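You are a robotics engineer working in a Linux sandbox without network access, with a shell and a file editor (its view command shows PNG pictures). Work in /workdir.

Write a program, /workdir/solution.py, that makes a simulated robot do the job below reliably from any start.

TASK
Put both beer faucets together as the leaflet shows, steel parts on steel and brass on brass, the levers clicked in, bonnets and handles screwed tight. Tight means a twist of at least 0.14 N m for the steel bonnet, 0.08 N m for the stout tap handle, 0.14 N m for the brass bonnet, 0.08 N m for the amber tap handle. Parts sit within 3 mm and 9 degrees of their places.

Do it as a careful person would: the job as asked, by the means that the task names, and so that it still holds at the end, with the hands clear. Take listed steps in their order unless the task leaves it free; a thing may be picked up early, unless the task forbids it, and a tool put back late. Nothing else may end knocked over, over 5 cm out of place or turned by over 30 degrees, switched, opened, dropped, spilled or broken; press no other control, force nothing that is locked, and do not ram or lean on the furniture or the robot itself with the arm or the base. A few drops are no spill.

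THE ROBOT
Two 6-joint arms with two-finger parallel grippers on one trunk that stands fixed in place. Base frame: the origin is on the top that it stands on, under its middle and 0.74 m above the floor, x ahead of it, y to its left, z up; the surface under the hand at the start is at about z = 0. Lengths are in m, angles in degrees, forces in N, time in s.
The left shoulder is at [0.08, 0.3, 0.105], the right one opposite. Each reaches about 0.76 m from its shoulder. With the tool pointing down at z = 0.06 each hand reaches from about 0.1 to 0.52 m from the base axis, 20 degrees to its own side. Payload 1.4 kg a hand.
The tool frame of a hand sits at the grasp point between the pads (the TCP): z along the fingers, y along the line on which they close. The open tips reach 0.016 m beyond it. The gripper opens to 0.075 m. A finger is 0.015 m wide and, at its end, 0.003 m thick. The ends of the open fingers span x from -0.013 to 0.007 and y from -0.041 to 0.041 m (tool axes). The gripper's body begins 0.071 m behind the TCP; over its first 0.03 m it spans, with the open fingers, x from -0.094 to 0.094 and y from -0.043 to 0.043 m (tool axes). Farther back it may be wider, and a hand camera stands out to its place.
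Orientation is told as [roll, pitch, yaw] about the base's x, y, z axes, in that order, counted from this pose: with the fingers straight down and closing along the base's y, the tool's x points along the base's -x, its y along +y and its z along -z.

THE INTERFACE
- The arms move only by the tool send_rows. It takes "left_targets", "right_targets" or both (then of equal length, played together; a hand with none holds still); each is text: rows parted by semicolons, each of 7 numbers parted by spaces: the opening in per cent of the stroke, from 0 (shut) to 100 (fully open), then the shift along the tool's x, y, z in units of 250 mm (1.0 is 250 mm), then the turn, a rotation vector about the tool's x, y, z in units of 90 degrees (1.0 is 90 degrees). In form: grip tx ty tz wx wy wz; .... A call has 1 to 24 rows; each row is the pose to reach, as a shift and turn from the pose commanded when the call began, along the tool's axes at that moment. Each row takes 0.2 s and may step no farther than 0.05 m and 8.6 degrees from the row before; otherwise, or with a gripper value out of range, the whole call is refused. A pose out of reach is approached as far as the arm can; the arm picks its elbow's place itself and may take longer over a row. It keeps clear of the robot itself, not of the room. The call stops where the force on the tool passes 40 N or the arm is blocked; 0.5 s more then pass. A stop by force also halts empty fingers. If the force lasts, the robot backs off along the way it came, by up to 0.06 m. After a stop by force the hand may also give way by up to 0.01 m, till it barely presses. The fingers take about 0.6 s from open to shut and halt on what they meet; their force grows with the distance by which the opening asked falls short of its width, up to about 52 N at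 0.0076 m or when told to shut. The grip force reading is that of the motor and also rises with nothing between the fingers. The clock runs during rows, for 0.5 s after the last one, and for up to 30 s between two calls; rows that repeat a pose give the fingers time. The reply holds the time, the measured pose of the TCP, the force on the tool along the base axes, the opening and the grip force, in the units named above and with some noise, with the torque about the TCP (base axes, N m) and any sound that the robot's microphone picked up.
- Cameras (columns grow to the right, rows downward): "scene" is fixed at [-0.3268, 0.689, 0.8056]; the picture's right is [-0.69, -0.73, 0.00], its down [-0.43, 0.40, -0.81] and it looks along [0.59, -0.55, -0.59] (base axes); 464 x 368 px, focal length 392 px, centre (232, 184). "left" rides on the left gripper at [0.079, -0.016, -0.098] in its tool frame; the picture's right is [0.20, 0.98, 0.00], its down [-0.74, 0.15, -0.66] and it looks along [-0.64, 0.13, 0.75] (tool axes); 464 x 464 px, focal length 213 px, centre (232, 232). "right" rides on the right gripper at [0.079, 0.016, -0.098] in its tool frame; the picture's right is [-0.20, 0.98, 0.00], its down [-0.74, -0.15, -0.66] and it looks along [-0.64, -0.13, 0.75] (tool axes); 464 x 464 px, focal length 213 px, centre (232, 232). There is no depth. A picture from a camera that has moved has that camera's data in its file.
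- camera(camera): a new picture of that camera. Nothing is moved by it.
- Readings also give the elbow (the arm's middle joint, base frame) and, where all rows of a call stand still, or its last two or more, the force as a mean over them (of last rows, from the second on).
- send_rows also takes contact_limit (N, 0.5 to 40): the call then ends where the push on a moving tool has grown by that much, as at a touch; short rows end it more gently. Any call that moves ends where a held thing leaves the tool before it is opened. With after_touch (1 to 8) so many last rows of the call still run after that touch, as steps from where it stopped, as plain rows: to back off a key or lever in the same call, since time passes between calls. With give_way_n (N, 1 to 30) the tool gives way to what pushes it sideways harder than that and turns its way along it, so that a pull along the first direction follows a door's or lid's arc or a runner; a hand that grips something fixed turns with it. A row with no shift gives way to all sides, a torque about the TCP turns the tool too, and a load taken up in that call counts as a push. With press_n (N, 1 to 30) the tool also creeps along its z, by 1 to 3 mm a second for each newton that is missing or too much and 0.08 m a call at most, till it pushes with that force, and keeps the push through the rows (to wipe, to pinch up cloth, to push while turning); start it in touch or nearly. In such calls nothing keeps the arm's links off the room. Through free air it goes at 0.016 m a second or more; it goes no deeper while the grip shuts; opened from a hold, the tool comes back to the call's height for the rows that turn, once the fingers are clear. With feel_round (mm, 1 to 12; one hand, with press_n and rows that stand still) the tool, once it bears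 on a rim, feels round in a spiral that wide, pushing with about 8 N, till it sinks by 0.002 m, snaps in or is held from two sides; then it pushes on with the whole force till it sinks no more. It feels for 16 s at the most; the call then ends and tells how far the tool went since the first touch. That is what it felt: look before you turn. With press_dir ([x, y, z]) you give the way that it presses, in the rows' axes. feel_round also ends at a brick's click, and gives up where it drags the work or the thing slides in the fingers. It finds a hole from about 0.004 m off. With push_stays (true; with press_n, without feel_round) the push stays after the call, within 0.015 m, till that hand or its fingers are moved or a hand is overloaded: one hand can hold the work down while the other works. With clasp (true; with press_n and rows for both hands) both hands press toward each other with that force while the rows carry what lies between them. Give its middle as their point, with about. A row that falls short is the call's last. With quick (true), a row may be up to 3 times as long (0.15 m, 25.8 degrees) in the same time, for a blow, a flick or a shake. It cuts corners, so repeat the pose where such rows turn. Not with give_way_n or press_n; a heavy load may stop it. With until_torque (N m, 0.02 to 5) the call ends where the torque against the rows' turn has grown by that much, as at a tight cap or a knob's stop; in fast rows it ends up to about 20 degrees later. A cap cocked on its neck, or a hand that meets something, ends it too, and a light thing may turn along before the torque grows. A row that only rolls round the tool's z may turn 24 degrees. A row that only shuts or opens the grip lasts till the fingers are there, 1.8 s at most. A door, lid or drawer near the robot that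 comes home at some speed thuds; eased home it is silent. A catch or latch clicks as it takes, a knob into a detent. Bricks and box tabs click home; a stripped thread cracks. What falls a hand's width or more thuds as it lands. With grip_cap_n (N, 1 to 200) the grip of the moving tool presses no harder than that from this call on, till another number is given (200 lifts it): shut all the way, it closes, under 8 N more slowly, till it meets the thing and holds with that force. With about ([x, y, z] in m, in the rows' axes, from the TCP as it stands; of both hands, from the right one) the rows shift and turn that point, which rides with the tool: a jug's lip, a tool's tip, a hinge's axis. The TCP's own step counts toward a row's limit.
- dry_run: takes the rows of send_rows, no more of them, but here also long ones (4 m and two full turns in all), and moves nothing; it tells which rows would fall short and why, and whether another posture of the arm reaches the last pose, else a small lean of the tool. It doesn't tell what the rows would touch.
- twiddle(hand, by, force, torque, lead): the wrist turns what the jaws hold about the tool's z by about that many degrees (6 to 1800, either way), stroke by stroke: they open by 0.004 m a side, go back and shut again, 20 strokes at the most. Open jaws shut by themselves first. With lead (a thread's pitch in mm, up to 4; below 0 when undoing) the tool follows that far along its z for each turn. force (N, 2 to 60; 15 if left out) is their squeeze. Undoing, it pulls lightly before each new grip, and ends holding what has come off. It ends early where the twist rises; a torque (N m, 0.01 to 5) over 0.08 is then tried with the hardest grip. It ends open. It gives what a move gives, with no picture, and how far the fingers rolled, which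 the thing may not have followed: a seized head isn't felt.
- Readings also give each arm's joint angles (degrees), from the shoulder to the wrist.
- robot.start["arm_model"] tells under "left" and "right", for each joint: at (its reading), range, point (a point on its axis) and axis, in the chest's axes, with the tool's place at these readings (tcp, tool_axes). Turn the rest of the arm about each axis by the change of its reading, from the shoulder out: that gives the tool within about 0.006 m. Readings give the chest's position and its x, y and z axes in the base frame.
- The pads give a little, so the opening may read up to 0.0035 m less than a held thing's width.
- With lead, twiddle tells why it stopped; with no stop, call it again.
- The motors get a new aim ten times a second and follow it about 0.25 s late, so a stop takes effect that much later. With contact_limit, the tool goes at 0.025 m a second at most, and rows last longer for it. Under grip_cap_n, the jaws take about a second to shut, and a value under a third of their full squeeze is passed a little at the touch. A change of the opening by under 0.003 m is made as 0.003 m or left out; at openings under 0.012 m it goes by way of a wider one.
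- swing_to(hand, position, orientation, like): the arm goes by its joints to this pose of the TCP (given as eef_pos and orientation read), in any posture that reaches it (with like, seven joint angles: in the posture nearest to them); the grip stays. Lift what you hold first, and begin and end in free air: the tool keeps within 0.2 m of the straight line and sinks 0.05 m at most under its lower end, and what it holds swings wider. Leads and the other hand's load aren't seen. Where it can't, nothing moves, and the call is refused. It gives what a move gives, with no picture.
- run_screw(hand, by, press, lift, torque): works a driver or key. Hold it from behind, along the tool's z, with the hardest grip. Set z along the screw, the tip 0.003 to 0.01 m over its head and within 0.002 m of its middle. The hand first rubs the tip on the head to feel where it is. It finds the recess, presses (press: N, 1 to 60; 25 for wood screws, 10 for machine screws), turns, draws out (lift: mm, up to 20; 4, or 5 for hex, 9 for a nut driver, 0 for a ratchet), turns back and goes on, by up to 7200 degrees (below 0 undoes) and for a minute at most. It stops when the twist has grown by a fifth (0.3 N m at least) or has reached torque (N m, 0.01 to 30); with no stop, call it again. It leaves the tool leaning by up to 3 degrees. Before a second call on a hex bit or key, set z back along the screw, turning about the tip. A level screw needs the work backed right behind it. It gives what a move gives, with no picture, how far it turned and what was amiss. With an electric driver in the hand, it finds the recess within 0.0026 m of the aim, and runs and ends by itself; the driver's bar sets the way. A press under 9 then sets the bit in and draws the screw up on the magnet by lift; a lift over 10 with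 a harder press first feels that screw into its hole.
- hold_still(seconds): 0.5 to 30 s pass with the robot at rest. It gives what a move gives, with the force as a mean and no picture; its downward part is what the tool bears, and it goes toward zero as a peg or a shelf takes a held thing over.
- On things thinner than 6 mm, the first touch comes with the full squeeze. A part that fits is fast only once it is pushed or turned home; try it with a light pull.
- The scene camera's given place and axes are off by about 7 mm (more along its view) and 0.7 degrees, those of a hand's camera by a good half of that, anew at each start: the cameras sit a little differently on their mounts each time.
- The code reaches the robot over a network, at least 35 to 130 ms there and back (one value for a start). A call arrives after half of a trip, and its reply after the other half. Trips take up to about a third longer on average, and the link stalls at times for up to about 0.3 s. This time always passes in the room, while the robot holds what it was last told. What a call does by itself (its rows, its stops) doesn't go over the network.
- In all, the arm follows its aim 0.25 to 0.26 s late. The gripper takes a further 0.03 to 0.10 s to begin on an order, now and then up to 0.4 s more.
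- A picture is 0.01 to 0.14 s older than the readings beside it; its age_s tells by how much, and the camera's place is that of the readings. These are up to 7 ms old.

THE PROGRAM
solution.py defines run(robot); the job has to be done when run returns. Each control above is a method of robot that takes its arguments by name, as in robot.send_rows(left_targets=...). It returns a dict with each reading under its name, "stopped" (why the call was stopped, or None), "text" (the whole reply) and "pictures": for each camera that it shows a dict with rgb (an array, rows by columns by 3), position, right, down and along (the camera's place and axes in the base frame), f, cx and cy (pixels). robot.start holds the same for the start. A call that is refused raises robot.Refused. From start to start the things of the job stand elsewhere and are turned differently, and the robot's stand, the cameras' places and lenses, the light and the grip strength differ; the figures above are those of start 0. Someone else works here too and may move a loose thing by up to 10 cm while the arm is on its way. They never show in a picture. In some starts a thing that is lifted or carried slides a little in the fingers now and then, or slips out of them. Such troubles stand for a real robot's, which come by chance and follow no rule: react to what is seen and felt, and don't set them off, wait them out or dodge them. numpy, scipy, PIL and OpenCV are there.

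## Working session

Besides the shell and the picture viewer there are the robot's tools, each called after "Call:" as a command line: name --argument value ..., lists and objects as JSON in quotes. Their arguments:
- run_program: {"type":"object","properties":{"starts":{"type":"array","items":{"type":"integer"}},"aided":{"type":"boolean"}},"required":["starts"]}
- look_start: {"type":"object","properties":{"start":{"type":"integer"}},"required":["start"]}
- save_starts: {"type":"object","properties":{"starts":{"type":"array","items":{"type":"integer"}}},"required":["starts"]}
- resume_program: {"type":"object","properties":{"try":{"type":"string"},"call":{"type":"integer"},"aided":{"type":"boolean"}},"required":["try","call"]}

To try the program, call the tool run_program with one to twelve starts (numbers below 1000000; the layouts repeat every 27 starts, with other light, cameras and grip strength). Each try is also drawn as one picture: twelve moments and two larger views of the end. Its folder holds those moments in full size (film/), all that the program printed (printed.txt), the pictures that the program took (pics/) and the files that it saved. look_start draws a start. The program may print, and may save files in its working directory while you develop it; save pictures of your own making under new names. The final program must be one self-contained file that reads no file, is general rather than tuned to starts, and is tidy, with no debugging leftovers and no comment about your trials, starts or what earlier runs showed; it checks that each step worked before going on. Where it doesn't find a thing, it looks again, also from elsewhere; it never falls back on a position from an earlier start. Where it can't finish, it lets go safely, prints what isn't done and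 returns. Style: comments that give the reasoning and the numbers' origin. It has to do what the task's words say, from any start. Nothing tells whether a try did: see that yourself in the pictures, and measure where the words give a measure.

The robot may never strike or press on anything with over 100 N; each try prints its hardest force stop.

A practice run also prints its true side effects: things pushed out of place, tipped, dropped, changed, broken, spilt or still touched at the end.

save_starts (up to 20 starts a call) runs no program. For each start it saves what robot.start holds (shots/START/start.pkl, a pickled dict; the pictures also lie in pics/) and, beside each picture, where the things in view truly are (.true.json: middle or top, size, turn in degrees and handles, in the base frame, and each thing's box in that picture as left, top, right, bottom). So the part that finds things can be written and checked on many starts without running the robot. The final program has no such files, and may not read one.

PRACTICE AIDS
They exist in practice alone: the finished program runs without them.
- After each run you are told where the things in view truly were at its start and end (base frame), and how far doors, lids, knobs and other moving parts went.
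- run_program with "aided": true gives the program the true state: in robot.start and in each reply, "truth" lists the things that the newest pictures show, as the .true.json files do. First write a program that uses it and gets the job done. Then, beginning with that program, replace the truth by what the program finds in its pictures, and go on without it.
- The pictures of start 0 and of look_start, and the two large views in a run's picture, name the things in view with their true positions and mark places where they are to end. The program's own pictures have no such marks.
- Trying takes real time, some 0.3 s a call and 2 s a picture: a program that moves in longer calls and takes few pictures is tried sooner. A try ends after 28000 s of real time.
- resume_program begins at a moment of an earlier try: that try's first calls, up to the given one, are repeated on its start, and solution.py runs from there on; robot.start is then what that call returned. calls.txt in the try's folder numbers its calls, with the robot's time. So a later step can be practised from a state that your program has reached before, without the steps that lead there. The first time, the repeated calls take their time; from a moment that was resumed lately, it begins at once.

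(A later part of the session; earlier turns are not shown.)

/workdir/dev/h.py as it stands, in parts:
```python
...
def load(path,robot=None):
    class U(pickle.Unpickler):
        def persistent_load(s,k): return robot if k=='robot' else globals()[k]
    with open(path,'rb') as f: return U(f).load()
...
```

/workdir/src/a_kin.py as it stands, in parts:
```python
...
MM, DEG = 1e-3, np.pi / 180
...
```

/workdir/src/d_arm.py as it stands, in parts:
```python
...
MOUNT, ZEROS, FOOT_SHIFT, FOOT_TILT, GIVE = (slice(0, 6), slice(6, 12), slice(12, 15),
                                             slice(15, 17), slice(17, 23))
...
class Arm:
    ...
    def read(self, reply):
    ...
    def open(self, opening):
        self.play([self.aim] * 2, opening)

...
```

```bash
cd /workdir; cat > tmp/a.py <<'E'
exec(open('/workdir/dev/lib.py').read())
seen=set()
for f in sorted(glob.glob('runs/*/ck0.pkl'))[::-1]:
    k=f.split('start')[1].split('/')[0]
    if k in seen: continue
    seen.add(k)
    try: job,n,t=load(f)
    except Exception as e: print(f,'x'); continue
    for a in job.scene.arms.values():
        e=a.errors; print(k,a.name[0],'m',(e[:3]/MM).round(1),(e[3:6]/DEG).round(1),'z',(e[ZEROS]/DEG).round(1),'f',(e[FOOT_SHIFT]/MM).round(1),(e[FOOT_TILT]/DEG).round(1),'g',e[GIVE][1:5])
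E
python3 tmp/a.py
```

```text
38 l m [-0.9 -0.5 -4.7] [0.1 0.  0.1] z [ 0.3  0.6 -0.6 -0.6 -3.   2.9] f [-0.2  0.9 -0.3] [ 0.2 -1.1] g [ 0.09 -0.06 -0.35 -0.12]
38 r m [-0.3  0.5 -5.2] [ 0.2 -0.1 -0.2] z [-0.9  0.3 -0.4  2.5  1.5 -1. ] f [ 0.2 -0.8 -3.2] [ 0.1 -1. ] g [ 0.48 -0.05 -0.85 -0.14]
31 l m [-5.4 -1.6  5.8] [-0.1  0.   0.1] z [ 2.4  2.5 -5.1 -1.1 -1.3 -2.8] f [ -0.7  -4.6 -10.9] [-0.9 -0.5] g [ 0.03  0.02 -0.22  0.03]
31 r m [-2.6  1.2  0.4] [-0.   0.4  0. ] z [-2.7  0.7 -0.2  1.4  0.6 -7.6] f [ 0.7  4.6 -2.5] [-0.1 -1.4] g [ 0.12 -0.06 -0.05 -0.14]
30 l m [-0.1 -3.1 -3.8] [-0.4  0.3 -0. ] z [-0.2  0.3 -0.5  0.1 -1.4 -3.1] f [ 0.  -0.5 -3.6] [ 0.2 -1.3] g [ 0.07 -0.06 -0.38  0.  ]
30 r m [ 1.  -2.9  2. ] [-0.   0.1 -0.3] z [ 0.1 -0.2 -0.4  0.6  1.   1.3] f [-0.   0.5 -2.5] [-0.1 -0.5] g [ 0.07 -0.03 -0.04 -0.2 ]
29 l m [ 3.1 -2.6 -2.6] [-0.  -0.2 -0.2] z [ 0.4  0.1 -0.3  0.5  0.8  0.7] f [-0.1  1.  -2.9] [-0.  -0.9] g [ 0.28 -0.04 -0.24 -0.16]
29 r m [-3.2  2.2 -3.7] [ 0.  -0.2  0.3] z [-0.7  0.8  0.1  0.4 -2.1  1.4] f [ 0.1 -1.1 -0.7] [ 0.1 -1.6] g [ 0.09 -0.03 -0.24  0.  ]
5 l m [ 2.3 -1.6 -1.3] [-0.3  0.3 -0.3] z [ 0.7 -0.1 -0.6 -1.6  1.3  2.1] f [-0.2 -1.4 -1.9] [-0.1 -0.7] g [ 0.19 -0.04 -0.64  0.03]
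5 r m [-2.9  0.4  3.9] [ 0.3 -0.2  0.1] z [-0.4 -0.4 -0.4 -0.1  0.7 -1. ] f [ 0.2  1.4 -1.4] [-0.1 -0.2] g [ 0.1  -0.03 -0.42 -0.5 ]
4 l m [-2.4  1.6 -1.5] [ 0.2 -0.2  0.3] z [ 1.7  0.3 -0.2 -4.5 -1.9 -2.3] f [-0.5 -3.5  3.1] [ 0.2 -0.9] g [ 0.07 -0.06 -0.37 -0.06]
4 r m [ 4.3  1.9 -0.5] [ 0.4 -0.4  0.1] z [-2.3  0.6 -0.3  1.5  0.5 -7.6] f [ 0.5  3.5 -2.4] [-0.2 -1.3] g [ 0.08 -0.08 -0.34 -0.06]
3 l m [ 4.2  4.9 -5.8] [-0.2  0.1  0. ] z [-0.   0.4 -0.6 -0.1 -1.4 -2.9] f [-0.   0.5 -2.8] [ 0.2 -1.1] g [ 0.06 -0.04 -0.32 -0.13]
3 r m [ 4.3  0.6 -2.6] [ 0.4  0.1 -0.1] z [ 0.  -0.3 -0.4  0.6  1.   1.4] f [-0.  -0.4 -1.1] [-0.2 -0.4] g [ 0.08 -0.   -0.08 -0.19]
11 l m [-3.   2.4  4.7] [-0.2 -0.1  0.2] z [ 0.3  0.5 -0.4 -0.7 -3.   3. ] f [-0.2  0.4 -0.4] [ 0.2 -1.2] g [ 0.07 -0.05 -0.52 -0.05]
11 r m [ 0.2  2.1 -0.4] [ 0.1 -0.   0.4] z [-1.1  0.2 -0.1  2.2  1.4 -1.1] f [ 0.2 -0.3 -3.2] [ 0.1 -1.2] g [ 0.45 -0.05 -0.38 -0.17]
9 l m [ 2.5 -0.4 -4.2] [-0.4  0.2 -0.4] z [-1.4  0.7 -1.1  2.8 -2.1 -1.9] f [ 0.2  1.2 -4.9] [-0.1 -1. ] g [-0.01 -0.04 -0.61 -0.08]
9 r m [ 3.5  1.7 -2.3] [-0.2  0.1 -0.1] z [ 0.5  0.2 -0.4 -0.4 -1.1  0.5] f [-0.3 -1.2 -1.2] [-0.1 -0.9] g [ 0.13 -0.06 -0.1  -0.08]
13 l m [1.  1.8 0.8] [-0.3  0.3  0.1] z [-0.4  0.4 -0.1  2.1  0.1  0.1] f [ 0.2  1.4 -2.6] [-0.  -1.1] g [ 0.07 -0.06 -0.16 -0.07]
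13 r m [ 2.3 -1.3 -1.3] [-0.   0.4  0.1] z [ 1.2 -0.2 -0.5  0.5  0.9  2.5] f [-0.2 -1.4 -1.8] [-0.1 -0.5] g [ 0.08 -0.07 -0.35 -0.37]
12 l m [ 1.  -1.6 -6. ] [ 0.1  0.1 -0.3] z [-0.5  0.4 -0.5 -0.6  0.5  2.6] f [ 0.1  1.3 -2.4] [-0.  -1.2] g [ 0.27 -0.06 -0.6  -0.04]
12 r m [-0.3 -1.7 -4.3] [ 0.  -0.2  0.2] z [-0.1 -0.1 -0.3 -1.9 -1.9  1.2] f [-0.1 -1.3 -0.2] [-0.2 -0.6] g [ 0.06 -0.05 -0.36 -0.05]
10 l m [-4.4  2.7  0. ] [-0.  -0.3 -0.2] z [-0.7  0.1 -0.2  2.5  0.3 -2.5] f [ 0.2  0.8 -3.4] [ 0.2 -0.9] g [ 0.16 -0.06 -0.23 -0.02]
10 r m [-3.2 -4.6 -0.1] [ 0.2  0.3 -0. ] z [ 0.3  0.1 -0.6  0.3 -2.3 -0.1] f [-0.1 -0.8 -2.6] [-0.1 -1. ] g [ 0.17 -0.05 -0.45 -0.13]
8 l m [-1.2  2.1 -2.6] [ 0.1 -0.1  0.3] z [-0.5 -0.1 -0.2  0.9 -0.1 -0.8] f [ 0.1 -0.9 -1.8] [ 0.2 -0.7] g [ 0.03 -0.04 -0.4  -0.1 ]
8 r m [ 7.1  3.5 -1.4] [-0.1 -0.2 -0.1] z [ 0.6  0.2 -0.4  0.   0.8 -0.3] f [-0.1  1.  -1.1] [ 0.  -0.8] g [ 0.11 -0.05 -0.37 -0.06]
6 l m [ 2.6  0.9 -2.5] [-0.2  0.1  0.2] z [ 1.7 -0.2 -0.2 -2.1  0.3  0.2] f [-0.6  1.2 -0.1] [-0.1 -0.5] g [ 0.01 -0.05 -0.44 -0.09]
6 r m [ 5.1  4.6 -8.8] [ 0.2 -0.4  0.1] z [-2.4 -0.5 -0.2  2.2 -2.3  2.3] f [ 0.6 -1.2 -2.9] [ 0.  -0.4] g [ 0.15 -0.01 -0.12 -0.12]
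2 l m [ 3.3  1.1 -2.3] [ 0.1  0.  -0.5] z [ 0.4 -0.1 -0.1  0.3  0.9  0.9] f [-0.1  1.2 -1.9] [ 0.  -0.9] g [ 0.55 -0.05 -0.38 -0.1 ]
2 r m [ 0.3 -1.7  1.3] [0.  0.1 0.2] z [-0.7  0.9  0.1  0.3 -2.1  1.3] f [ 0.1 -1.3 -0.6] [ 0.1 -1.7] g [ 0.12 -0.04 -0.15 -0.03]
1 l m [ 4.1 -2.7 -2.2] [-0.2 -0.6  0.3] z [-0.4  0.5 -1.3  1.4 -0.3 -2.7] f [ 0.  1. -4.] [ 0.2 -1. ] g [ 0.03 -0.04 -0.37 -0.01]
1 r m [ 3.1  3.2 -1.3] [0.1 0.1 0.4] z [-0.3  0.1 -0.5  0.  -2.   2.2] f [-0.  -1.  -0.6] [-0.3 -0.7] g [ 0.1  -0.03 -0.38 -0.05]
0 l m [-1.8  0.5 -4.2] [ 0.1  0.1 -0.1] z [ 0.4  0.4  0.1 -2.4  0.8 -2.9] f [-0.1 -3.7 -0.3] [-0.1 -1.4] g [ 0.14 -0.02 -0.26 -0.2 ]
0 r m [ 0.4 -2.1  1.5] [0.4 0.2 0.1] z [-0.   0.  -0.4 -0.9  1.3 -0.8] f [ 0.   3.6 -0.8] [ 0.1 -0.7] g [ 0.11 -0.04 -0.41 -0.1 ]
```

```bash
cd /workdir; cat src/f_find.py src/c_shapes.py
```

```text
# ======================================================================================
# Finding things. Colours are judged against the green mat in the same picture, which
# takes out each camera's exposure and colour cast.
# ======================================================================================

GREY_FROM_MAT = np.array([0.2, 0.12])  # log red/green and blue/green of anything colourless
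PAINTS = ("grey", "white", "black", "brass", "red", "blue")


def ramp(x, zero, one):
    return np.clip((x - zero) / (one - zero), 0, 1)


def paint(view, mat):
    """Gives the view a share of each paint for each pixel; returns the mat's log colour."""
    logs = np.log(blurred(view.rgb, 0.5) + 8)
    light, tint = logs[..., 1], logs[..., ::2] - logs[..., 1:2]
    pixels = np.stack(np.meshgrid(*[np.arange(4.0, side, 6) for side in light.shape[::-1]]), -1)
    on_table = level_distance(view.on_level(pixels, 0), STAND_GUESS) < 0.5
    colours = sample(np.dstack([light, tint]), pixels[on_table & view.shows(pixels)])
    if mat is None:
        colours = colours[(colours[:, 1] < -0.07) & (colours[:, 2] < -0.05)]
    else:
        colours = colours[np.linalg.norm(colours[:, 1:] - mat[1:], axis=1) < 0.07]
    if len(colours) > 150:
        mat = np.median(colours, 0)
    elif mat is None:
        raise Trouble("the mat isn't in view")
    light, tint = light - mat[0], tint - mat[1:]
    red, blue = tint[..., 0], tint[..., 1]
    # The ramps run from the mat's and grey's scatter to the lower quartile of each material.
    paints = {"brass": ramp(-blue, 0.08, 0.5), "blue": ramp(blue - red, 0.1, 0.65),
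              "red": ramp(red, 0.35, 0.8) * ramp(blue, -0.4, -0.25)}
    paints["grey"] = (ramp(tint @ GREY_FROM_MAT / (GREY_FROM_MAT @ GREY_FROM_MAT), 0.1, 0.9)
                      * ramp(sum(paints.values()), 0.5, 0))
    paints["white"] = paints["grey"] * ramp(light, -0.1, 0.2)
    paints["black"] = paints["grey"] * ramp(light, -0.05, -0.7)
    view.paints = np.dstack([255 * paints[name] for name in PAINTS]).astype(np.uint8)
    return mat


def repaint(view, bright, dark, marks):
    """Tells grey parts from the colourless fixtures that they lie on, given as solids.

    On a dark one a part is what isn't black. On a bright one it is what has fine shading,
    away from the fixture's own edges and marks.
    """
    def covered(solids, margin):
        return view.silhouette([solid.hull(margin) for solid in solids])

    grey, black = (view.paints[..., PAINTS.index(name)] for name in ("grey", "black"))
    light = np.log(view.rgb.mean(-1) + 25)
    shading = ramp(blurred(abs(blurred(light, 0.6) - blurred(light, 1.8)), 1), 0.018, 0.07)
    tops = [Solid(slab.middle + slab.half * UP, slab.half * [1, 1, 0], slab.axes) for slab in bright]
    plain = cv2.erode(covered(tops, 0), disc(4)) > cv2.dilate(covered(dark + marks, 0.5 * MM), disc(4))
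    on_bright = cv2.dilate(covered(bright, 0.5 * MM), disc(1)) > 0
    on_dark = np.where(on_bright, cv2.erode(covered(dark, 0), disc(2)), covered(dark, 5 * MM)) > 0
    grey[:] = np.where(on_dark, grey - np.minimum(2.0 * black, grey),
                       np.where(on_bright, grey * cv2.erode(shading, disc(1)) * plain, grey))


class Part:
    """A thing to be fitted. `foot` and `axis` tell where it lies, as far as that is known."""

    def __init__(self, name, shape, paints, mirrors=False):
        self.name, self.shape, self.mirrors = name, shape, mirrors
        self.paints = [PAINTS.index(name) for name in paints]
        self.is_rod = shape.length > 0.03
        self.foot = self.axis = None
        self.faucet = None  # once it is on one
        self.doubts = []  # places where a close look didn't bear it out

    def lying(self, foot, axis):
        """A copy of the part in another pose."""
        ghost = copy.copy(self)
        ghost.foot, ghost.axis = foot, axis
        return ghost

    def lowest(self):
        """The height of the part's lowest point."""
        heights, radii = self.shape.profile.T
        slant = np.hypot(*self.axis[:2])
        return (self.foot[2] + heights * self.axis[2] - radii * slant).min()

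    def middle(self):
        return self.foot + self.shape.length / 2 * self.axis

    def solids(self):
        ends = {LEVER: (0, 6.5, 21, 60.8), HANDLE: (0, 15, 45, 75, 104)}.get(self.shape)
        ends = np.array(ends) * MM if ends else (0, self.shape.length)
        return [Solid.rod(self.foot + low * self.axis, self.foot + high * self.axis,
                          self.shape.radius_at(np.linspace(low, high, 9)).max())
                for low, high in zip(ends, ends[1:])]

    def share(self, paints):
        return np.minimum(paints[..., self.paints].sum(-1, dtype=np.float32) / 255, 1)

    def outline(self, view, foot, axes):
        eye = (view.place - foot) @ axes
        spacing = 1.5 * np.linalg.norm(eye) / view.f
        edges = (self.shape.horizon(eye, axes[2], spacing) if self.mirrors
                 else self.shape.edges(eye, spacing))
        # In a picture of its own paint a part is bright; in full colour any step will do.
        return Edges(edges.points, edges.tangents, edges.outward, 0 if view.rgb.ndim == 3 else -1)

    def fit(self, views, foot, axis, shifts, turns, reaches, frame=np.eye(3), by_paint=True,
            slack=()):
        """Refines a pose. Gives it with the contrast (0 to 1) along its outline in each view.

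        `shifts` and `turns` are the pose's spreads along and about the axes of `frame`;
        `slack` is the spread of each camera's own place.
        """
        if by_paint:
            views = [view.showing(100 * self.share(view.paints)) for view in views]
        pivot = self.shape.length / 2 * UP
        middle, start = foot + pivot[2] * axis, axes_about(axis)

        def pose(x):
            axes = from_rotvec(frame @ x[3:6]) @ start
            return middle + frame @ x[:3] - axes @ pivot, axes

        def placed(edges, x, k):
            place, axes = pose(x)
            if len(slack):
                place = place + views[k].axes[:, :2] @ x[7 + 2 * k:9 + 2 * k]
            # Blur swells or shrinks an outline all round; x[6] takes that up.
            return Edges(edges.points + x[6] * edges.outward, edges.tangents, edges.outward,
                         edges.polarity).moved(place, axes)

        def model(x):
            return [(view, None, placed(edges, x, k),
                     lambda y, k=k, edges=edges: views[k].pixels(placed(edges, y, k).points))
                    for k, view in enumerate(views) for edges in [self.outline(view, *pose(x))]]

        spread = np.r_[np.ones(3) * shifts, np.ones(3) * turns + 1e-5, 0.15 * MM, np.repeat(slack, 2)]
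        x = fit_edges(model, spread, reaches).x
        contrasts = [contrast_along(view, *edges.in_picture(view)) for view, _, edges, _ in model(x)]
        return pose(x)[0], pose(x)[1][:, 2], np.array(contrasts)

    def seek(self, views, foot, axis, frame):
        """Like fit, against any background, for a part that may have slid or pivoted in the jaws.

        It is sought within 9 mm and 18 degrees in the x-z plane of `frame`.
        """
        middle, best = foot + self.shape.length / 2 * axis, (-np.inf, foot, axis)
        slides = np.stack(np.meshgrid(np.arange(-9, 9.1, 1.2), 0, np.arange(-9, 9.1, 1.2)), -1)
        slides = slides.reshape(-1, 3) * MM @ frame.T
        for angle in np.arange(-18, 18.1, 1.5) * DEG:
            turned = from_rotvec(angle * frame[:, 1]) @ axis
            place, axes = middle - self.shape.length / 2 * turned, axes_about(turned)
            # Of outlines that show alike, the one nearer to the old pose is the likelier.
            scores = -0.1 * abs(angle) - 3 * np.linalg.norm(slides, axis=1)
            for view in views:
                edges = self.outline(view, place, axes).moved(place, axes)[::2]
                scores += np.nan_to_num(contrast_along(
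                    view, view.pixels(edges.points + slides[:, None]), edges.in_picture(view)[1]))
            best = max(best, (scores.max(), place + slides[scores.argmax()], turned),
                       key=lambda pose: pose[0])
        return self.fit(views, *best[1:], 2 * MM, 2 * DEG, (3, 2, 1.5, 1.5), by_paint=False)


def contrast_along(view, pixels, normals):
    """The mean step (0 to 1) across outlines; NaN where too little of one is in view."""
    seen = view.shows(pixels)
    step = sample(view.rgb, pixels - 1.2 * normals) - sample(view.rgb, pixels + 1.8 * normals)
    step = np.tanh(np.linalg.norm(step, axis=-1) / 50) if view.rgb.ndim == 3 else step / 100
    return (step * seen).sum(-1) / np.where(seen.mean(-1) > 0.3, seen.sum(-1), np.nan)


def make_parts():
    """The twelve parts, the larger of each colour first."""
    return [Part("amber handle", HANDLE, ("red", "brass")), Part("stout handle", HANDLE, ("black",)),
            Part("brass bonnet", BONNET, ("brass",)), Part("brass lever", LEVER, ("brass",)),
            Part("brass collar", COLLAR, ("brass",)),
            Part("first cup", CUP, ("blue",)), Part("second cup", CUP, ("blue",)),
            Part("steel bonnet", BONNET, ("grey",), True), Part("steel lever", LEVER, ("grey",), True),
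            Part("first seat", SEAT, ("grey",)), Part("second seat", SEAT, ("grey",)),
            Part("steel collar", COLLAR, ("grey",), True)]


class Map:
    """Paints on level planes, averaged over views. What lies in a plane adds up sharply."""

    CELL = 1.3 * MM
    CORNER, SIZE = np.array([-0.07, -0.54]), (831, 531)  # rows run along x, columns along y

    def __init__(self, views):
        self.views, self.levels = views, {}
        rows, columns = np.indices(self.SIZE[::-1])
        self.points = np.dstack([self.CORNER + self.CELL * np.dstack([rows, columns]), 0 * rows])

    def level(self, z):
        """The mean paints (0 to 255) in this plane, and how well each cell was seen."""
        if z not in self.levels:
            total = np.zeros(self.SIZE[::-1] + (len(PAINTS) + 1,), np.float32)
            for view in self.views:
                pixels = np.indices(view.blocked.shape)[::-1].transpose(1, 2, 0)
                steep = np.maximum(-view.rays(pixels)[..., 2], 0)
                # Steep rays smear tall things least; near ones show most detail.
                weight = steep**7 * (0.25 / view.place[2])**3 * view.shows(pixels)
                layers = np.dstack([view.paints * weight[..., None], weight]).astype(np.float32)
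                to_plane = np.c_[[0, self.CELL, 0], [self.CELL, 0, 0],
                                 np.r_[self.CORNER, z] - view.place]
                camera = np.c_[view.f * np.eye(3, 2), np.r_[view.centre, 1]] @ view.axes.T
                for first in (0, 4):
                    total[..., first:first + 4] += cv2.warpPerspective(
                        layers[..., first:first + 4], camera @ to_plane, self.SIZE,
                        flags=cv2.INTER_LINEAR | cv2.WARP_INVERSE_MAP)
            self.levels[z] = total[..., :-1] / np.maximum(total[..., -1:], 0.01), total[..., -1]
        return self.levels[z]

    def cells(self, points):
        return (points[:, 1::-1] - self.CORNER[::-1]) / self.CELL

    def footprint(self, solids, margin):
        mask = np.zeros(self.SIZE[::-1], np.uint8)
        for solid in solids:
            cells = self.cells(solid.hull(margin))
            cv2.fillConvexPoly(mask, cv2.convexHull((4 * cells).astype(np.int32)), 1, shift=2)
        return mask > 0

    def match(self, image, depth, reach, yaws, count):
        """The best places and yaws for a footprint in an image of shares.

        depth(x, y) tells how far a point lies within the footprint. A match is filled inside
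        and empty in a band around; cells that are NaN count as undecided.
        """
        undecided = np.isnan(image).astype(np.float32)
        image = np.nan_to_num(image, nan=0.35).astype(np.float32)
        side = int(reach / self.CELL) + 5
        x, y = self.CELL * (np.indices((2 * side + 1,) * 2) - side)
        best, best_yaw = np.full(image.shape, -1.0), np.zeros(image.shape)
        for yaw in yaws:
            inside = depth(x * np.cos(yaw) + y * np.sin(yaw), y * np.cos(yaw) - x * np.sin(yaw))
            core, band = inside > 0, (inside < -2 * MM) & (inside > -6 * MM)
            score = cv2.filter2D(image, -1, core / core.sum() - 0.7 * band / band.sum())
            score[cv2.filter2D(undecided, -1, core / core.sum()) > 0.7] = 0
            best_yaw[score > best] = yaw
            best = np.maximum(best, score)
        found = []
        for _ in range(count):
            cell = np.unravel_index(best.argmax(), best.shape)
            found.append((best[cell], self.points[cell], best_yaw[cell]))
            best[level_distance(self.points, self.points[cell]) < max(reach, 12 * MM)] = -1
        return found

    def best_views(self, point, count):
        """Near views of the point, from directions as different as may be."""
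        views = [view for view in self.views if view.shows(view.pixels(point), 10)
                 and (point - view.place) @ view.axes[:, 2] > 0]
        ways = np.array([view.place - point for view in views]).reshape(-1, 3)
        merit, chosen = np.sqrt(abs(unit(ways)[:, 2])) / np.linalg.norm(ways, axis=1), []
        for _ in range(min(count, len(views))):
            chosen.append(merit.argmax())
            merit *= np.minimum(np.linalg.norm(unit(ways) - unit(ways[chosen[-1]]), axis=1), 0.5)**0.3
        return [views[k] for k in chosen]


def rectangle(half):
    return lambda x, y: np.minimum(half[0] - abs(x), half[1] - abs(y))


def find_robot(map_):
    """The place and axes of the robot's fixed parts, from the dark plates under its arms.

    The calibrated frame hangs on the joints, and lies up to a centimetre off those plates.
    """
    paints, seen = map_.level(2 * MM)
    black = np.where(seen < 0.01, np.nan, paints[..., PAINTS.index("black")] / 255)
    plates = []
    for expected in ARM_PLATE * [[1, 1, 1], [1, -1, 1]]:
        near = (abs(map_.points - expected) < ARM_PLATE_HALF + 25 * MM).all(-1)
        (score, middle, _), = map_.match(np.where(near, black, 0), rectangle(ARM_PLATE_HALF), 0.11,
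                                         np.arange(-3, 4) * DEG, 1)
        plates.append(middle if score > 0.2 else expected)
    axes = turn(2, azimuth(plates[0] - plates[1]) - np.pi / 2)
    return np.mean(plates, 0) - ARM_PLATE[0] * axes[:, 0], axes


BOARD_HALF = np.array([60, 35, 5]) * MM


def find_boards(map_, known):
    """Solids for each drying board: its slab, its socket and its peg."""
    paints, _ = map_.level(10 * MM)
    white = paints[..., PAINTS.index("white")] / 255
    white[map_.footprint(known, 0)] = 0
    boards = []
    for score, middle, yaw in map_.match(white, rectangle(BOARD_HALF), 0.07,
                                         np.arange(0, 180, 2) * DEG, 2):
        if score > 0.45:
            # The socket's shaded bore tells that end from the peg's.
            ends = [middle + 30 * MM * heading(yaw + flip) for flip in (0, np.pi)]
            socket, peg = sorted(ends, key=lambda end: white[
                level_distance(map_.points, end) < 13 * MM].mean())
            boards.append([Solid(middle + BOARD_HALF * UP, BOARD_HALF, turn(2, yaw)),
                           Solid.rod(socket, socket + 27 * MM * UP, 14 * MM),
                           Solid.rod(peg, peg + 27 * MM * UP, 6 * MM)])
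    return boards


def find_cards(map_):
    """The footprints of the leaflet and the card, which stand at the table's far side."""
    paints, seen = map_.level(2 * MM)
    taken = ((paints[..., [0, 3, 4, 5]].sum(-1) > 150) & (seen > 0.01)).astype(np.uint8)
    taken = cv2.morphologyEx(taken, cv2.MORPH_CLOSE, np.ones((3, 3)))
    taken = cv2.morphologyEx(taken, cv2.MORPH_OPEN, disc(13))
    count, labels = cv2.connectedComponents(taken)
    cards = []
    for label in range(1, count):
        points = map_.points[labels == label]
        if points[:, 0].max() < 0.58:  # a board or the stand: cards run on past the map's edge
            continue
        hull = points[cv2.convexHull(points[:, :2].astype(np.float32), returnPoints=False)[:, 0]]
        sides = np.roll(hull, -1, 0) - hull
        # Going round the hull anticlockwise, its front runs toward -y.
        front = (-sides[:, 1] - abs(sides[:, 0])).argmax()
        axes = turn(2, azimuth(sides[front]) + np.pi / 2)
        local = (points - hull[front]) @ axes
        across = local[local[:, 0] < 0.04, 1]
        low, high = across.min() - 0.01, across.max() + 0.01
        low, high = (low, high + 0.3) if hull[front, 1] > 0 else (low - 0.3, high)
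        cards.append(Solid.box((0, low, 0), (0.3, high, 2 * MM)).moved(hull[front], axes))
    return cards


def card_solid(footprint):
    """The room that a card takes: 0.3 m high, and leaning back by more than 15 degrees."""
    depth, width, _ = footprint.half
    return Solid.box((0, -width, 0), (0.3, width, 0.31)).moved(
        footprint.middle - depth * footprint.axes[:, 0], footprint.axes @ turn(1, 15 * DEG))


def find_part(map_, part, known, alike, support):
    """The best pose for this part outside the known solids, led by its contrast.

    The solids in `alike` have its paint themselves; support(point) is the height of the ground.
    """
    shape, guesses = part.shape, []
    alike = map_.footprint(alike, 1.5 * MM)
    heights = {HANDLE: (13, 22), LEVER: (9, 17)}.get(shape, shape.length / MM + np.array([0, 12]))
    for z in np.round(heights) * MM:
        paints, seen = map_.level(z)
        image = part.share(paints)
        image[(seen < 0.01) | alike | map_.footprint(known, 1.5 * MM)] = np.nan
        if part.is_rod:
            def depth(x, y):
                return np.minimum(shape.radius_at(x + shape.length / 2) - abs(y) - 0.8 * MM,
                                  shape.length / 2 - abs(x))
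            found = map_.match(image, depth, shape.length / 2, np.arange(0, 360, 6) * DEG, 3)
            guesses += [(score, middle + (z - 2 * MM) * UP - shape.length / 2 * axis, axis)
                        for score, middle, yaw in found for axis in (heading(yaw), -heading(yaw))]
        else:
            def depth(x, y):
                off = np.hypot(x, y)
                return np.where(off < 5 * MM, -1 * MM, shape.radius - off)
            guesses += [(score, middle + support(middle) * UP, UP)
                        for score, middle, _ in map_.match(image, depth, shape.radius, [0], 5)
                        if abs(support(middle) + shape.length - z) < 6 * MM]
    best = (0.0, None, None)
    enough = max([0.12] + [0.4 * guess[0] for guess in guesses if not part.doubts])
    for score, foot, axis in guesses:
        views = map_.best_views(foot + shape.length / 2 * axis, 6)
        if score > enough and views:
            spread = (4 * MM, 6 * DEG) if part.is_rod else ([2 * MM, 2 * MM, 0.5 * MM], 0)
            foot, axis, contrasts = part.fit(views, foot, axis, *spread, (4, 3, 3, 2, 1.5))
            spine = foot + np.linspace(0, shape.length, 9)[:, None] * axis
            if all(solid.distance(spine[4]) > 0 for solid in known):
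                # An outline that a fixture of the same paint could lend it counts half; so
                # does one sunk in the table, or one that a close look didn't bear out before.
                lent = sample(alike.astype(np.float32), map_.cells(spine)).mean()
                flaws = (lent**2 + (part.lying(foot, axis).lowest() < -3.5 * MM)
                         + sum(level_distance(spine[4], place) < 15 * MM for place in part.doubts))
                best = max(best, (np.median(np.nan_to_num(contrasts)) / 2**flaws, foot, axis),
                           key=lambda pose: pose[0])
    return best


# ======================================================================================
# The parts are all turned on a lathe. A shape is its profile: (height, radius) corners in
# mm from the end that goes down, measured from close pictures.
# ======================================================================================

class Shape:
    def __init__(self, profile, creases=()):
        self.profile = np.array(profile, float) * MM
        self.creases = np.array(creases, float).reshape(-1, 2) * MM  # circles on the top face
        self.length, self.radius = self.profile.max(0)

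    def radius_at(self, height):
        return np.interp(height, *self.profile.T)

    def covers(self, points, margin=0.0):
        """Whether points in the shape's frame lie inside it."""
        return ((np.hypot(points[..., 0], points[..., 1]) < self.radius_at(points[..., 2]) + margin)
                & (points[..., 2] > -margin) & (points[..., 2] < self.length + margin))

    def edges(self, eye, spacing):
        """The outline, and the creases in view, seen from a point in the shape's frame."""
        off_axis, toward = np.hypot(eye[0], eye[1]) + 1e-9, azimuth(eye)
        heights, radii = self.profile.T
        slopes = np.diff(radii) / np.diff(heights)
        # Each band between two corners faces the eye within this angle to either side.
        facing = np.arccos(np.clip((radii[1:] + slopes * (eye[2] - heights[1:])) / off_axis, -1, 1))
        facing = np.r_[np.pi * (eye[2] < 0), facing, np.pi * (eye[2] > self.length)]
        parts = []

        def arc(height, radius, low, high):
            count = round((high - low) * radius / spacing)
            angles = low + (high - low) * (np.arange(count) + 0.5) / max(count, 1)
            out = heading(toward + np.r_[angles, -angles])
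            parts.append(Edges(radius * out + height * UP, np.cross(UP, out), out))

        for k, (height, radius) in enumerate(self.profile):
            if k in (0, len(slopes)) or slopes[k] < slopes[k - 1]:
                arc(height, radius, *sorted(facing[k:k + 2]))
            if k < len(slopes) and 0 < facing[k + 1] < np.pi:
                for out in heading(toward + np.array([-1, 1]) * facing[k + 1]):
                    a, b = radii[k:k + 2, None] * out + heights[k:k + 2, None] * UP
                    if np.linalg.norm(b - a) > spacing / 2:
                        parts.append(Edges.line(a, b, out, 0, spacing))
        edges = Edges.join(parts)
        # Where the profile narrows again, the part hides some of its own outline.
        way = unit(eye - edges.points)[:, None] * np.arange(2, 30, 2)[:, None] * MM
        parts = [edges[~self.covers(edges.points[:, None] + way, -0.2 * MM).any(1)]]
        for height, radius in self.creases if eye[2] > self.length else ():
            arc(height, radius, 0, np.pi)
        return Edges.join(parts)

    def horizon(self, eye, up, spacing):
        """The outline that a mirroring part shows: its lower sides only mirror the mat."""
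        if up[2] > 0.9:
            out = heading(np.linspace(0, 2 * np.pi, round(2 * np.pi * self.radius / spacing))[1:])
            return Edges((self.radius - 0.4 * MM) * out + (self.length - 0.4 * MM) * UP,
                         np.cross(UP, out), out)
        heights = np.linspace(0, self.length, round(self.length / spacing) + 2)
        radii = self.radius_at(heights)
        around = heading(azimuth(up) + np.linspace(-np.pi, np.pi, 49))
        points = radii[:, None, None] * around + heights[:, None, None] * UP
        normals = unit(around - np.gradient(radii, heights)[:, None, None] * UP)
        to_eye = unit(eye - points)
        facing = (normals * to_eye).sum(-1)
        rise = 2 * facing * (normals @ up) - to_eye @ up  # of the mirrored ray
        rows, columns = np.nonzero((rise[:, 1:] * rise[:, :-1] < 0) & (facing[:, 1:] > 0.15))
        share = rise[rows, columns] / (rise[rows, columns] - rise[rows, columns + 1])
        step = points[rows, columns + 1] - points[rows, columns]
        meridian = np.cross(normals[rows, columns], unit(step))
        parts = [Edges(points[rows, columns] + share[:, None] * step, meridian,
                       unit(step) * np.sign(rise[rows, columns])[:, None])]
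        for end, out in ((0, -UP), (-1, UP)):
            lit = (rise[end] > 0.3) & (facing[end] > 0.15) & (np.arange(49) % 3 == 0)
            parts.append(Edges(points[end, lit], np.cross(UP, around[lit]), out))
        return Edges.join(parts)


def ring(height, radius, chamfer, creases):
    return Shape([(0, radius - chamfer), (chamfer, radius), (height - chamfer, radius),
                  (height, radius - chamfer)], creases)


def ball(middle, radius, first, last):
    return [(middle - radius * np.cos(angle), radius * np.sin(angle))
            for angle in np.linspace(first, last, 8) * DEG]


SEAT = ring(9.0, 8.3, 0.8, [(7.3, 4.4)])
CUP = ring(11.0, 8.3, 0.8, [(9.5, 5.1)])
COLLAR = ring(14.0, 8.5, 0.8, [(13.0, 5.1)])
BONNET = ring(17.0, 15.5, 1.2, [(17.0, 5.8)])
LEVER = Shape([(0, 2.85), (6.8, 3.4), *ball(13.8, 7.75, 38, 132), (20.1, 4.6), (47.5, 4.6),
               (48, 4.35), (60.2, 4.35), (60.8, 3.7)])
HANDLE = Shape([(0, 7.8), (15, 7.8), (15.5, 8.75), (55, 11.65), (75, 13.05), (88, 13.85),
                (94, 13.95), (98, 12.9), (101.5, 10.3), (104, 5.5)])
```

```bash
cd /workdir; cat src/h_plan.py; cat dev/sub.py dev/st.py dev/why.py
```

```text
# ======================================================================================
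# Holds, and which of them lead from where a part lies to its place on a faucet
# ======================================================================================

TIP_CORNERS = np.array([(5.6, 0, 15.6), (-7, 0, 15.6)]) * MM  # as the table feels them
FACINGS = np.arange(-180, 180, 7.5) * DEG
LIFT = 45 * MM  # from a part on the table up to where the arm may travel
RAISE = 15 * MM  # so much of that way is straight up in any case


class Hold:
    """How a part sits in the jaws: its foot in the tool frame, and the lean that stands it up."""

    def __init__(self, foot, lean, bank=0.0):
        self.foot, self.lean, self.bank = foot, lean, bank
        self.axis = tool_axes(0, lean, bank)[2]

    @staticmethod
    def on(arm, foot, axis, centred=True):
        """The hold of a hand on a part in this pose. Closing jaws centre it and turn it square."""
        tcp, axes = arm.pose()
        foot, axis = np.array([foot - tcp, axis]) @ axes * [1, not centred, 1]
        return Hold(foot, np.arctan2(-axis[0], -axis[2]), np.arcsin(axis[1]))

    @staticmethod
    def from_end(lean, gap, bank=0.0):
        """The fingers reach down a part till `gap` above its foot."""
        hold = Hold(np.array([-0.7 + 4 * np.sin(lean), 0, 15.6]) * MM, lean, bank)
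        return hold.slid(hold.gap() - gap)

    @staticmethod
    def from_side(lean, height, depth):
        """The fingers cross a part at this height and reach `depth` past its axis."""
        hold = Hold(TIP_CORNERS.mean(0), lean)
        across = np.sign(lean) * np.array([-np.cos(lean), 0, np.sin(lean)])
        beyond = ((TIP_CORNERS - hold.foot) @ across).max()
        return Hold(hold.foot + (beyond - depth) * across - height * hold.axis, lean)

    def slid(self, way):
        return Hold(self.foot + way * self.axis, self.lean, self.bank)

    def gap(self):
        return ((TIP_CORNERS - self.foot) @ self.axis).min()

    def tool(self, foot, facing, frame=np.eye(3)):
        """The tool's pose with the part's foot there and its axis along the frame's z."""
        axes = frame @ tool_axes(facing, self.lean, self.bank)
        tcp = foot - axes @ self.foot
        return tcp, np.broadcast_to(axes, tcp.shape + (3,))

    def part_pose(self, arm):
        tcp, axes = arm.pose()
        return tcp + axes @ self.foot, axes @ self.axis

    def balls(self, shape):
        if shape.length < 0.03:
            return np.array([[*(self.foot + shape.length / 2 * self.axis),
                              np.hypot(shape.radius, shape.length / 2) - 1 * MM]])
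        heights = np.linspace(3 * MM, shape.length - 4 * MM, 9)
        return np.c_[self.foot + heights[:, None] * self.axis, shape.radius_at(heights)]


class Fitting:
    """How a kind of part goes on. Heights are of its foot, in mm above the neck's rim.

    top: what it has to clear; mouth: where it catches if it is off centre; end: how far it
    goes in by itself; home: where it belongs. `force` is the grip that carries it.
    """

    def __init__(self, top, mouth, end, home, force):
        self.top, self.mouth, self.end, self.home = np.array([top, mouth, end, home]) * MM
        self.force = force


STEM = 35.4  # the top of a lever that is clicked in
FITTINGS = {SEAT: Fitting(0, 0, -3.1, -25.4, 25), LEVER: Fitting(0, 0, -15.3, -25.4, 40),
            CUP: Fitting(STEM, STEM, -3.1, -7.5, 25), BONNET: Fitting(STEM, STEM - 13, -4, -8, 25),
            COLLAR: Fitting(STEM, STEM, 9.3, 9.3, 25), HANDLE: Fitting(STEM, STEM, 27.7, 23.3, 50)}
RING_GAP = 3.1 * MM  # a ring stands out this far under the fingertips


class Faucet:
    def __init__(self, metal, beer, rim):
        self.metal, self.beer, self.rim = metal, beer, rim

    def at(self, height):
        return self.rim + np.multiply.outer(height, UP)


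class Pick:
    """A way to take a part: by this arm with this hold, from this side of it.

    The hand leaves by the shift `rise`, which clears the part's place, and on to `way_out`.
    """

    def __init__(self, arm, hold, spin, width, opening, rise, way_out, merit):
        self.arm, self.hold, self.spin, self.merit = arm, hold, spin, merit
        self.width, self.opening, self.rise, self.way_out = width, opening, rise, way_out
        self.slants = rise[:2].any()

    def tool(self, part):
        return self.hold.tool(part.foot, self.spin, part_frame(part.axis))


def part_frame(axis):
    """Axes with z along a part; where it lies, x points down."""
    if axis[2] > 0.7:
        return from_rotvec(np.cross(UP, axis))
    down = unit(axis * axis[2] - UP)
    return np.stack([down, np.cross(axis, down), axis], 1)


def holds_for(part):
    """Holds that the table allows, each with its spins, the part's width there and a merit.

    The camera on one side and the gripper's body on the other let the tool lean from -28 to
    38 degrees over the table.
    """
    shape = part.shape
    if part.axis[2] > 0.7:
        # At the necks the wrist's range asks for some 22 degrees.
        return [(Hold.from_end(lean * DEG, RING_GAP), FACINGS, 2 * shape.radius, -abs(lean - 22) / 80)
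                for lean in (22, 29, 36, 12, 0, -12, -22)]
    # A lever by its stem, a handle near its middle: lower down, the fingers would meet the faucet.
    height, depth = {LEVER: (38 * MM, 3.8 * MM), HANDLE: (55 * MM, 8.7 * MM)}.get(
        shape, (shape.length / 2, 4 * MM))
    heights = height + np.array([0, 8, -8, 16, -16])[:1 + 2 * part.is_rod + 2 * (shape is HANDLE)] * MM
    spins = np.array([0, -8, 8, -16, 16, -24, 24]) * DEG
    return [(Hold.from_side(lean * DEG, at, depth), spins + np.pi * (lean < 0),
             2 * shape.radius_at(at), -abs(abs(lean) - 64) / 200 - abs(at - height) / (80 * MM))
            for lean in (64, 72, 81, 90, 102, 115, -64, -77, -90, -102, -115) for at in heights]


def awkward_holds(shape):
    """Holds for a ring close to an arm's foot; they only serve to move it away.

    The hand may slant sideways too, and may take the ring with the edges of its pads.
    """
    holds = []
    for lean, bank, short in itertools.product((-27, -17, -6, 17, 33), (0, 14, -14, 24, -24),
                                               (0, 4.5, -4.5)):
        # The lower finger just clears the mat, and the upper one has to reach the ring.
        slant = abs(np.sin(bank * DEG))
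        gap = 0.7 * MM + (shape.radius + 4.5 * MM) * slant
        if gap + shape.radius * slant < shape.length - 2.5 * MM:
            hold = Hold.from_end(lean * DEG, gap, bank * DEG)
            hold.foot += short * MM * tool_axes(0, hold.lean, hold.bank)[0]
            holds.append((hold, FACINGS, 2 * shape.radius + 5 * MM * slant,
                          -0.25 - slant - abs(short) / 50))
    return holds


class Planner:
    def __init__(self, scene):
        self.scene, self.room = scene, scene.room
        self.spurned = {side: np.zeros((0, 6)) for side in scene.arms}  # postures that failed

    def spurn(self, arm, tcp, axes):
        self.spurned[arm.side] = np.r_[self.spurned[arm.side], [arm.motors_for(tcp, axes)]]

    def is_spurned(self, arm, motors):
        return (abs(motors[..., None, :] - self.spurned[arm.side]).max(-1) < 4 * DEG).any(-1)

    def comfort(self, arm, tcps, axes, opening, ignore=()):
        """How well (up to 1; under 0: not at all) the arm can take each row of tool poses."""
        motors = arm.motors_for(tcps, axes)
        merit = np.minimum((joint_room(motors) - 2.5 * DEG) / (12 * DEG), 1).min(-1)
        merit[self.is_spurned(arm, motors).any(-1)] = -1
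        usable = merit > 0
        gaps = self.room.clearance(arm, motors[usable].reshape(-1, 6), opening, NO_LOAD, ignore, True)
        gaps = gaps.reshape(-1, motors.shape[-2]).min(-1)
        # Near the ends of the wrist's sway, small moves of the tool take large ones of the joints.
        sway = abs(motors[usable, :, 4] - np.pi / 2).max(-1)
        merit[usable] = np.minimum(merit[usable], gaps / (6 * MM)) * (1 - (sway / 1.6)**2)
        return merit

    def at_faucet(self, arm, hold, faucet, heights, opening, ignore=()):
        """The comfort of each of FACINGS, with the held part's foot at these heights."""
        tcps, axes = hold.tool(faucet.at(np.array(heights)), FACINGS[:, None])
        return self.comfort(arm, tcps, axes, opening, ignore)

    def ways_on(self, arm, hold, part, faucet, width):
        fitting = FITTINGS[part.shape]
        heights = fitting.top + 15 * MM, fitting.end + 4 * MM
        return self.at_faucet(arm, hold, faucet, heights, width + 8 * MM, [part.name])

    def picks(self, part, arms, faucet=None, ignore=(), known=None):
        """Ways to take a part, best first; with a faucet, only those that bring it there."""
        picks, known, holds = [], {} if known is None else known, holds_for(part)
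        from_foot = from_guard(part.middle()) * [1, 1, 0]
        cramped = not faucet and np.linalg.norm(from_foot) < 0.08 + part.is_rod * 0.03
        if cramped and part.axis[2] > 0.7:
            holds += awkward_holds(part.shape)
        for (hold, spins, width, merit), arm in itertools.product(holds, arms):
            key = arm.side, hold.lean, *hold.foot
            if faucet and key not in known:
                known[key] = hold.lean > 0 and self.ways_on(arm, hold, part, faucet, width).max()
            onward = known[key] if faucet else 1
            if onward <= 0:
                continue
            outward = (part.middle() - arm_foot(arm.side)) * [1, 1, 0]
            # Close to its own foot the hand has no room straight up; far out it sees poorly.
            way_out = LIFT * (UP + unit(outward) * (np.linalg.norm(outward) < 0.15))
            merit -= max(np.linalg.norm(outward) - 0.35, 0) * 2
            tcps, axes = hold.tool(part.foot, spins[:, None], part_frame(part.axis))
            ways = [(13 * MM, RAISE * UP, way_out, 0), (7 * MM, RAISE * UP, way_out, 0.25),
                    (10 * MM, RAISE * UP, 1.5 * RAISE * UP, 0.35)]
            if cramped:
                # The guard overhangs the mat, so the jaws come in low, between its edge and the mat.
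                slide = unit(np.cross(axes[..., 1], UP))
                slide *= np.sign(slide @ from_foot)[..., None]
                ways[2] = 9 * MM, 12 * MM * UP + 20 * MM * slide, LIFT * (UP + slide), 0.2
            for slack, rise, way, cost in ways:
                shifts = np.concatenate([0 * tcps, 0 * tcps + rise, 0 * tcps + way], 1)
                comfort = self.comfort(arm, tcps + shifts, np.broadcast_to(axes, shifts.shape + (3,)),
                                       width + slack, [part.name, *ignore])
                worth = (np.sqrt(np.maximum(comfort, 0) * onward) + merit - cost
                         - (part.axis[2] < 0.7) * abs(np.sin(spins)))
                picks += [Pick(arm, hold, spins[k], width, width + slack, *shifts[k, 1:], worth[k])
                          for k in np.flatnonzero(comfort > 0)]
        return sorted(picks, key=lambda pick: -pick.merit)

    def resting_places(self, arm, part, hold, opening, faucet):
        """Poses on the bare mat, best first, that a held part can be brought to.

        With a faucet, only those from which it can then be taken straight there.
        """
        spots, known = TABLE_SPOTS[::7], {}
        free = self.room.distance(spots, [part.name], 0.1) - part.is_rod * part.shape.length / 2
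        away = level_distance(spots, arm_foot(arm.side))
        merit = (np.minimum(free, 0.06) - 0.3 * abs(away - 0.24)
                 - 0.05 * level_distance(spots, arm.pose()[0]))
        usable = (free > 0.025) & (spots[:, 0] > 0.08) & (abs(spots[:, 1]) < 0.42)
        for spot in spots[usable][np.argsort(-merit[usable])][:40]:
            outward = azimuth(spot - arm_foot(arm.side))
            for yaw in outward + np.array([0, 30, -30, 60, -60, 90, -90, 120, -120]) * DEG:
                ghost = part.lying(*resting_pose(part, spot, yaw))
                spin = np.pi * (hold.lean < 0) if part.is_rod else yaw
                tcp, axes = hold.tool(ghost.foot, spin, part_frame(ghost.axis))
                if (self.comfort(arm, tcp + np.array([[[0], [LIFT]]]) * UP, np.array([[axes] * 2]),
                                 opening, [part.name])[0] > 0.25
                        and (not faucet or any(onward.merit > 0.4 for onward in self.picks(
                            ghost, self.scene.arms.values(), faucet, known=known)[:1]))):
                    yield ghost.foot, ghost.axis, spin


def resting_pose(part, spot, yaw):
    """Foot and axis of a part that rests on the mat, a rod with its top toward `yaw`."""
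    if not part.is_rod:
        return spot * [1, 1, 0], UP
    # A lever rests on its ball and its top end, a handle on its ferrule and its belly.
    slope, height = (-4.2 * DEG, 8.8 * MM) if part.shape is LEVER else (3 * DEG, 9 * MM)
    axis = heading(yaw) * np.cos(slope) + UP * np.sin(slope)
    return spot * [1, 1, 0] + height * UP - part.shape.length / 2 * heading(yaw), axis
def _p(f): return '/workdir/'+(f if '.' in f else f'src/{f}.py')
def sub(f,a,b,n=1):
    f=_p(f); s=open(f).read(); assert a in s,(f,a); open(f,'w').write(s.replace(a,b) if n==0 else s.replace(a,b,n))
def cut(f,a,b,new):
    f=_p(f); s=open(f).read(); i=s.index(a); j=s.index(b,i) if b else len(s); open(f,'w').write(s[:i]+new+s[j:])
import sys; exec(open('/workdir/dev/lib.py').read())
def show(job,truth):
    for p in job.scene.parts:
        T=truth.get(TN.get(p.name,p.name),[])
        if p.foot is None: print(p.name,None,[t['centre'] for t in T]); continue
        t=min(T,key=lambda t:np.linalg.norm(t['centre']-p.middle())) if T else None
        print(p.name,p.middle()/MM,'ax',p.axis,'low %.1f'%(p.lowest()/MM),t and (p.middle()-t['centre'])/MM,t and t['tilt'])
if __name__=='__main__':
    job,n,truth=load(sys.argv[1]); show(job,truth); print([f.rim/MM for f in job.faucets])
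import sys; exec(open('/workdir/dev/lib.py').read())
def why(job,part,holds=None,op=10*MM,top=12):
    room=job.room if hasattr(job,'room') else job; out=[]
    for arm in room.arms.values():
        for hold,spins,width,merit in holds or holds_for(part):
            tcps,axes=hold.tool(part.foot,spins,part_frame(part.axis)); q=arm.motors_for(tcps,axes); jr=joint_room(q)
            for k in np.flatnonzero(jr>0.7*DEG):
                g=room.clearance(arm,q[k],width+op,NO_LOAD,[part.name],True)[0]; out.append((g,arm,hold,spins[k],q[k],jr[k],width+op))
    for arm in room.arms.values():
        L=sorted([o for o in out if o[1] is arm],key=lambda o:-min(o[0],o[5]/DEG*MM))[:top]; print(arm.name,len([o for o in out if o[1] is arm]))
        for g,arm,hold,spin,q,jr,w in L:
            P,R=room.balls(arm,q,w,NO_LOAD); best=min([((s.distance(P[4:])-R[4:]).min(),n,4+(s.distance(P[4:])-R[4:]).argmin()) for n,S in room.solids.items() if n!=part.name for s in S]+[((P[4:,2]-R[4:]+5*MM*(R[4:]<5*MM)).min(),'floor',4+(P[4:,2]-R[4:]).argmin())])
            print('  gap %.1f lean %.0f bank %.0f spin %.0f room %.0f'%(g/MM,hold.lean/DEG,hold.bank/DEG,spin/DEG,jr/DEG),(q/DEG).round().astype(int),'%s %.1f ball %d'%(best[1],best[0]/MM,best[2]))
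if __name__=='__main__':
    job,n,truth=load(sys.argv[1]); sc=getattr(job,'scene',job); why(sc.room,next(p for p in sc.parts if p.name==sys.argv[2]),top=int(sys.argv[3]))
```

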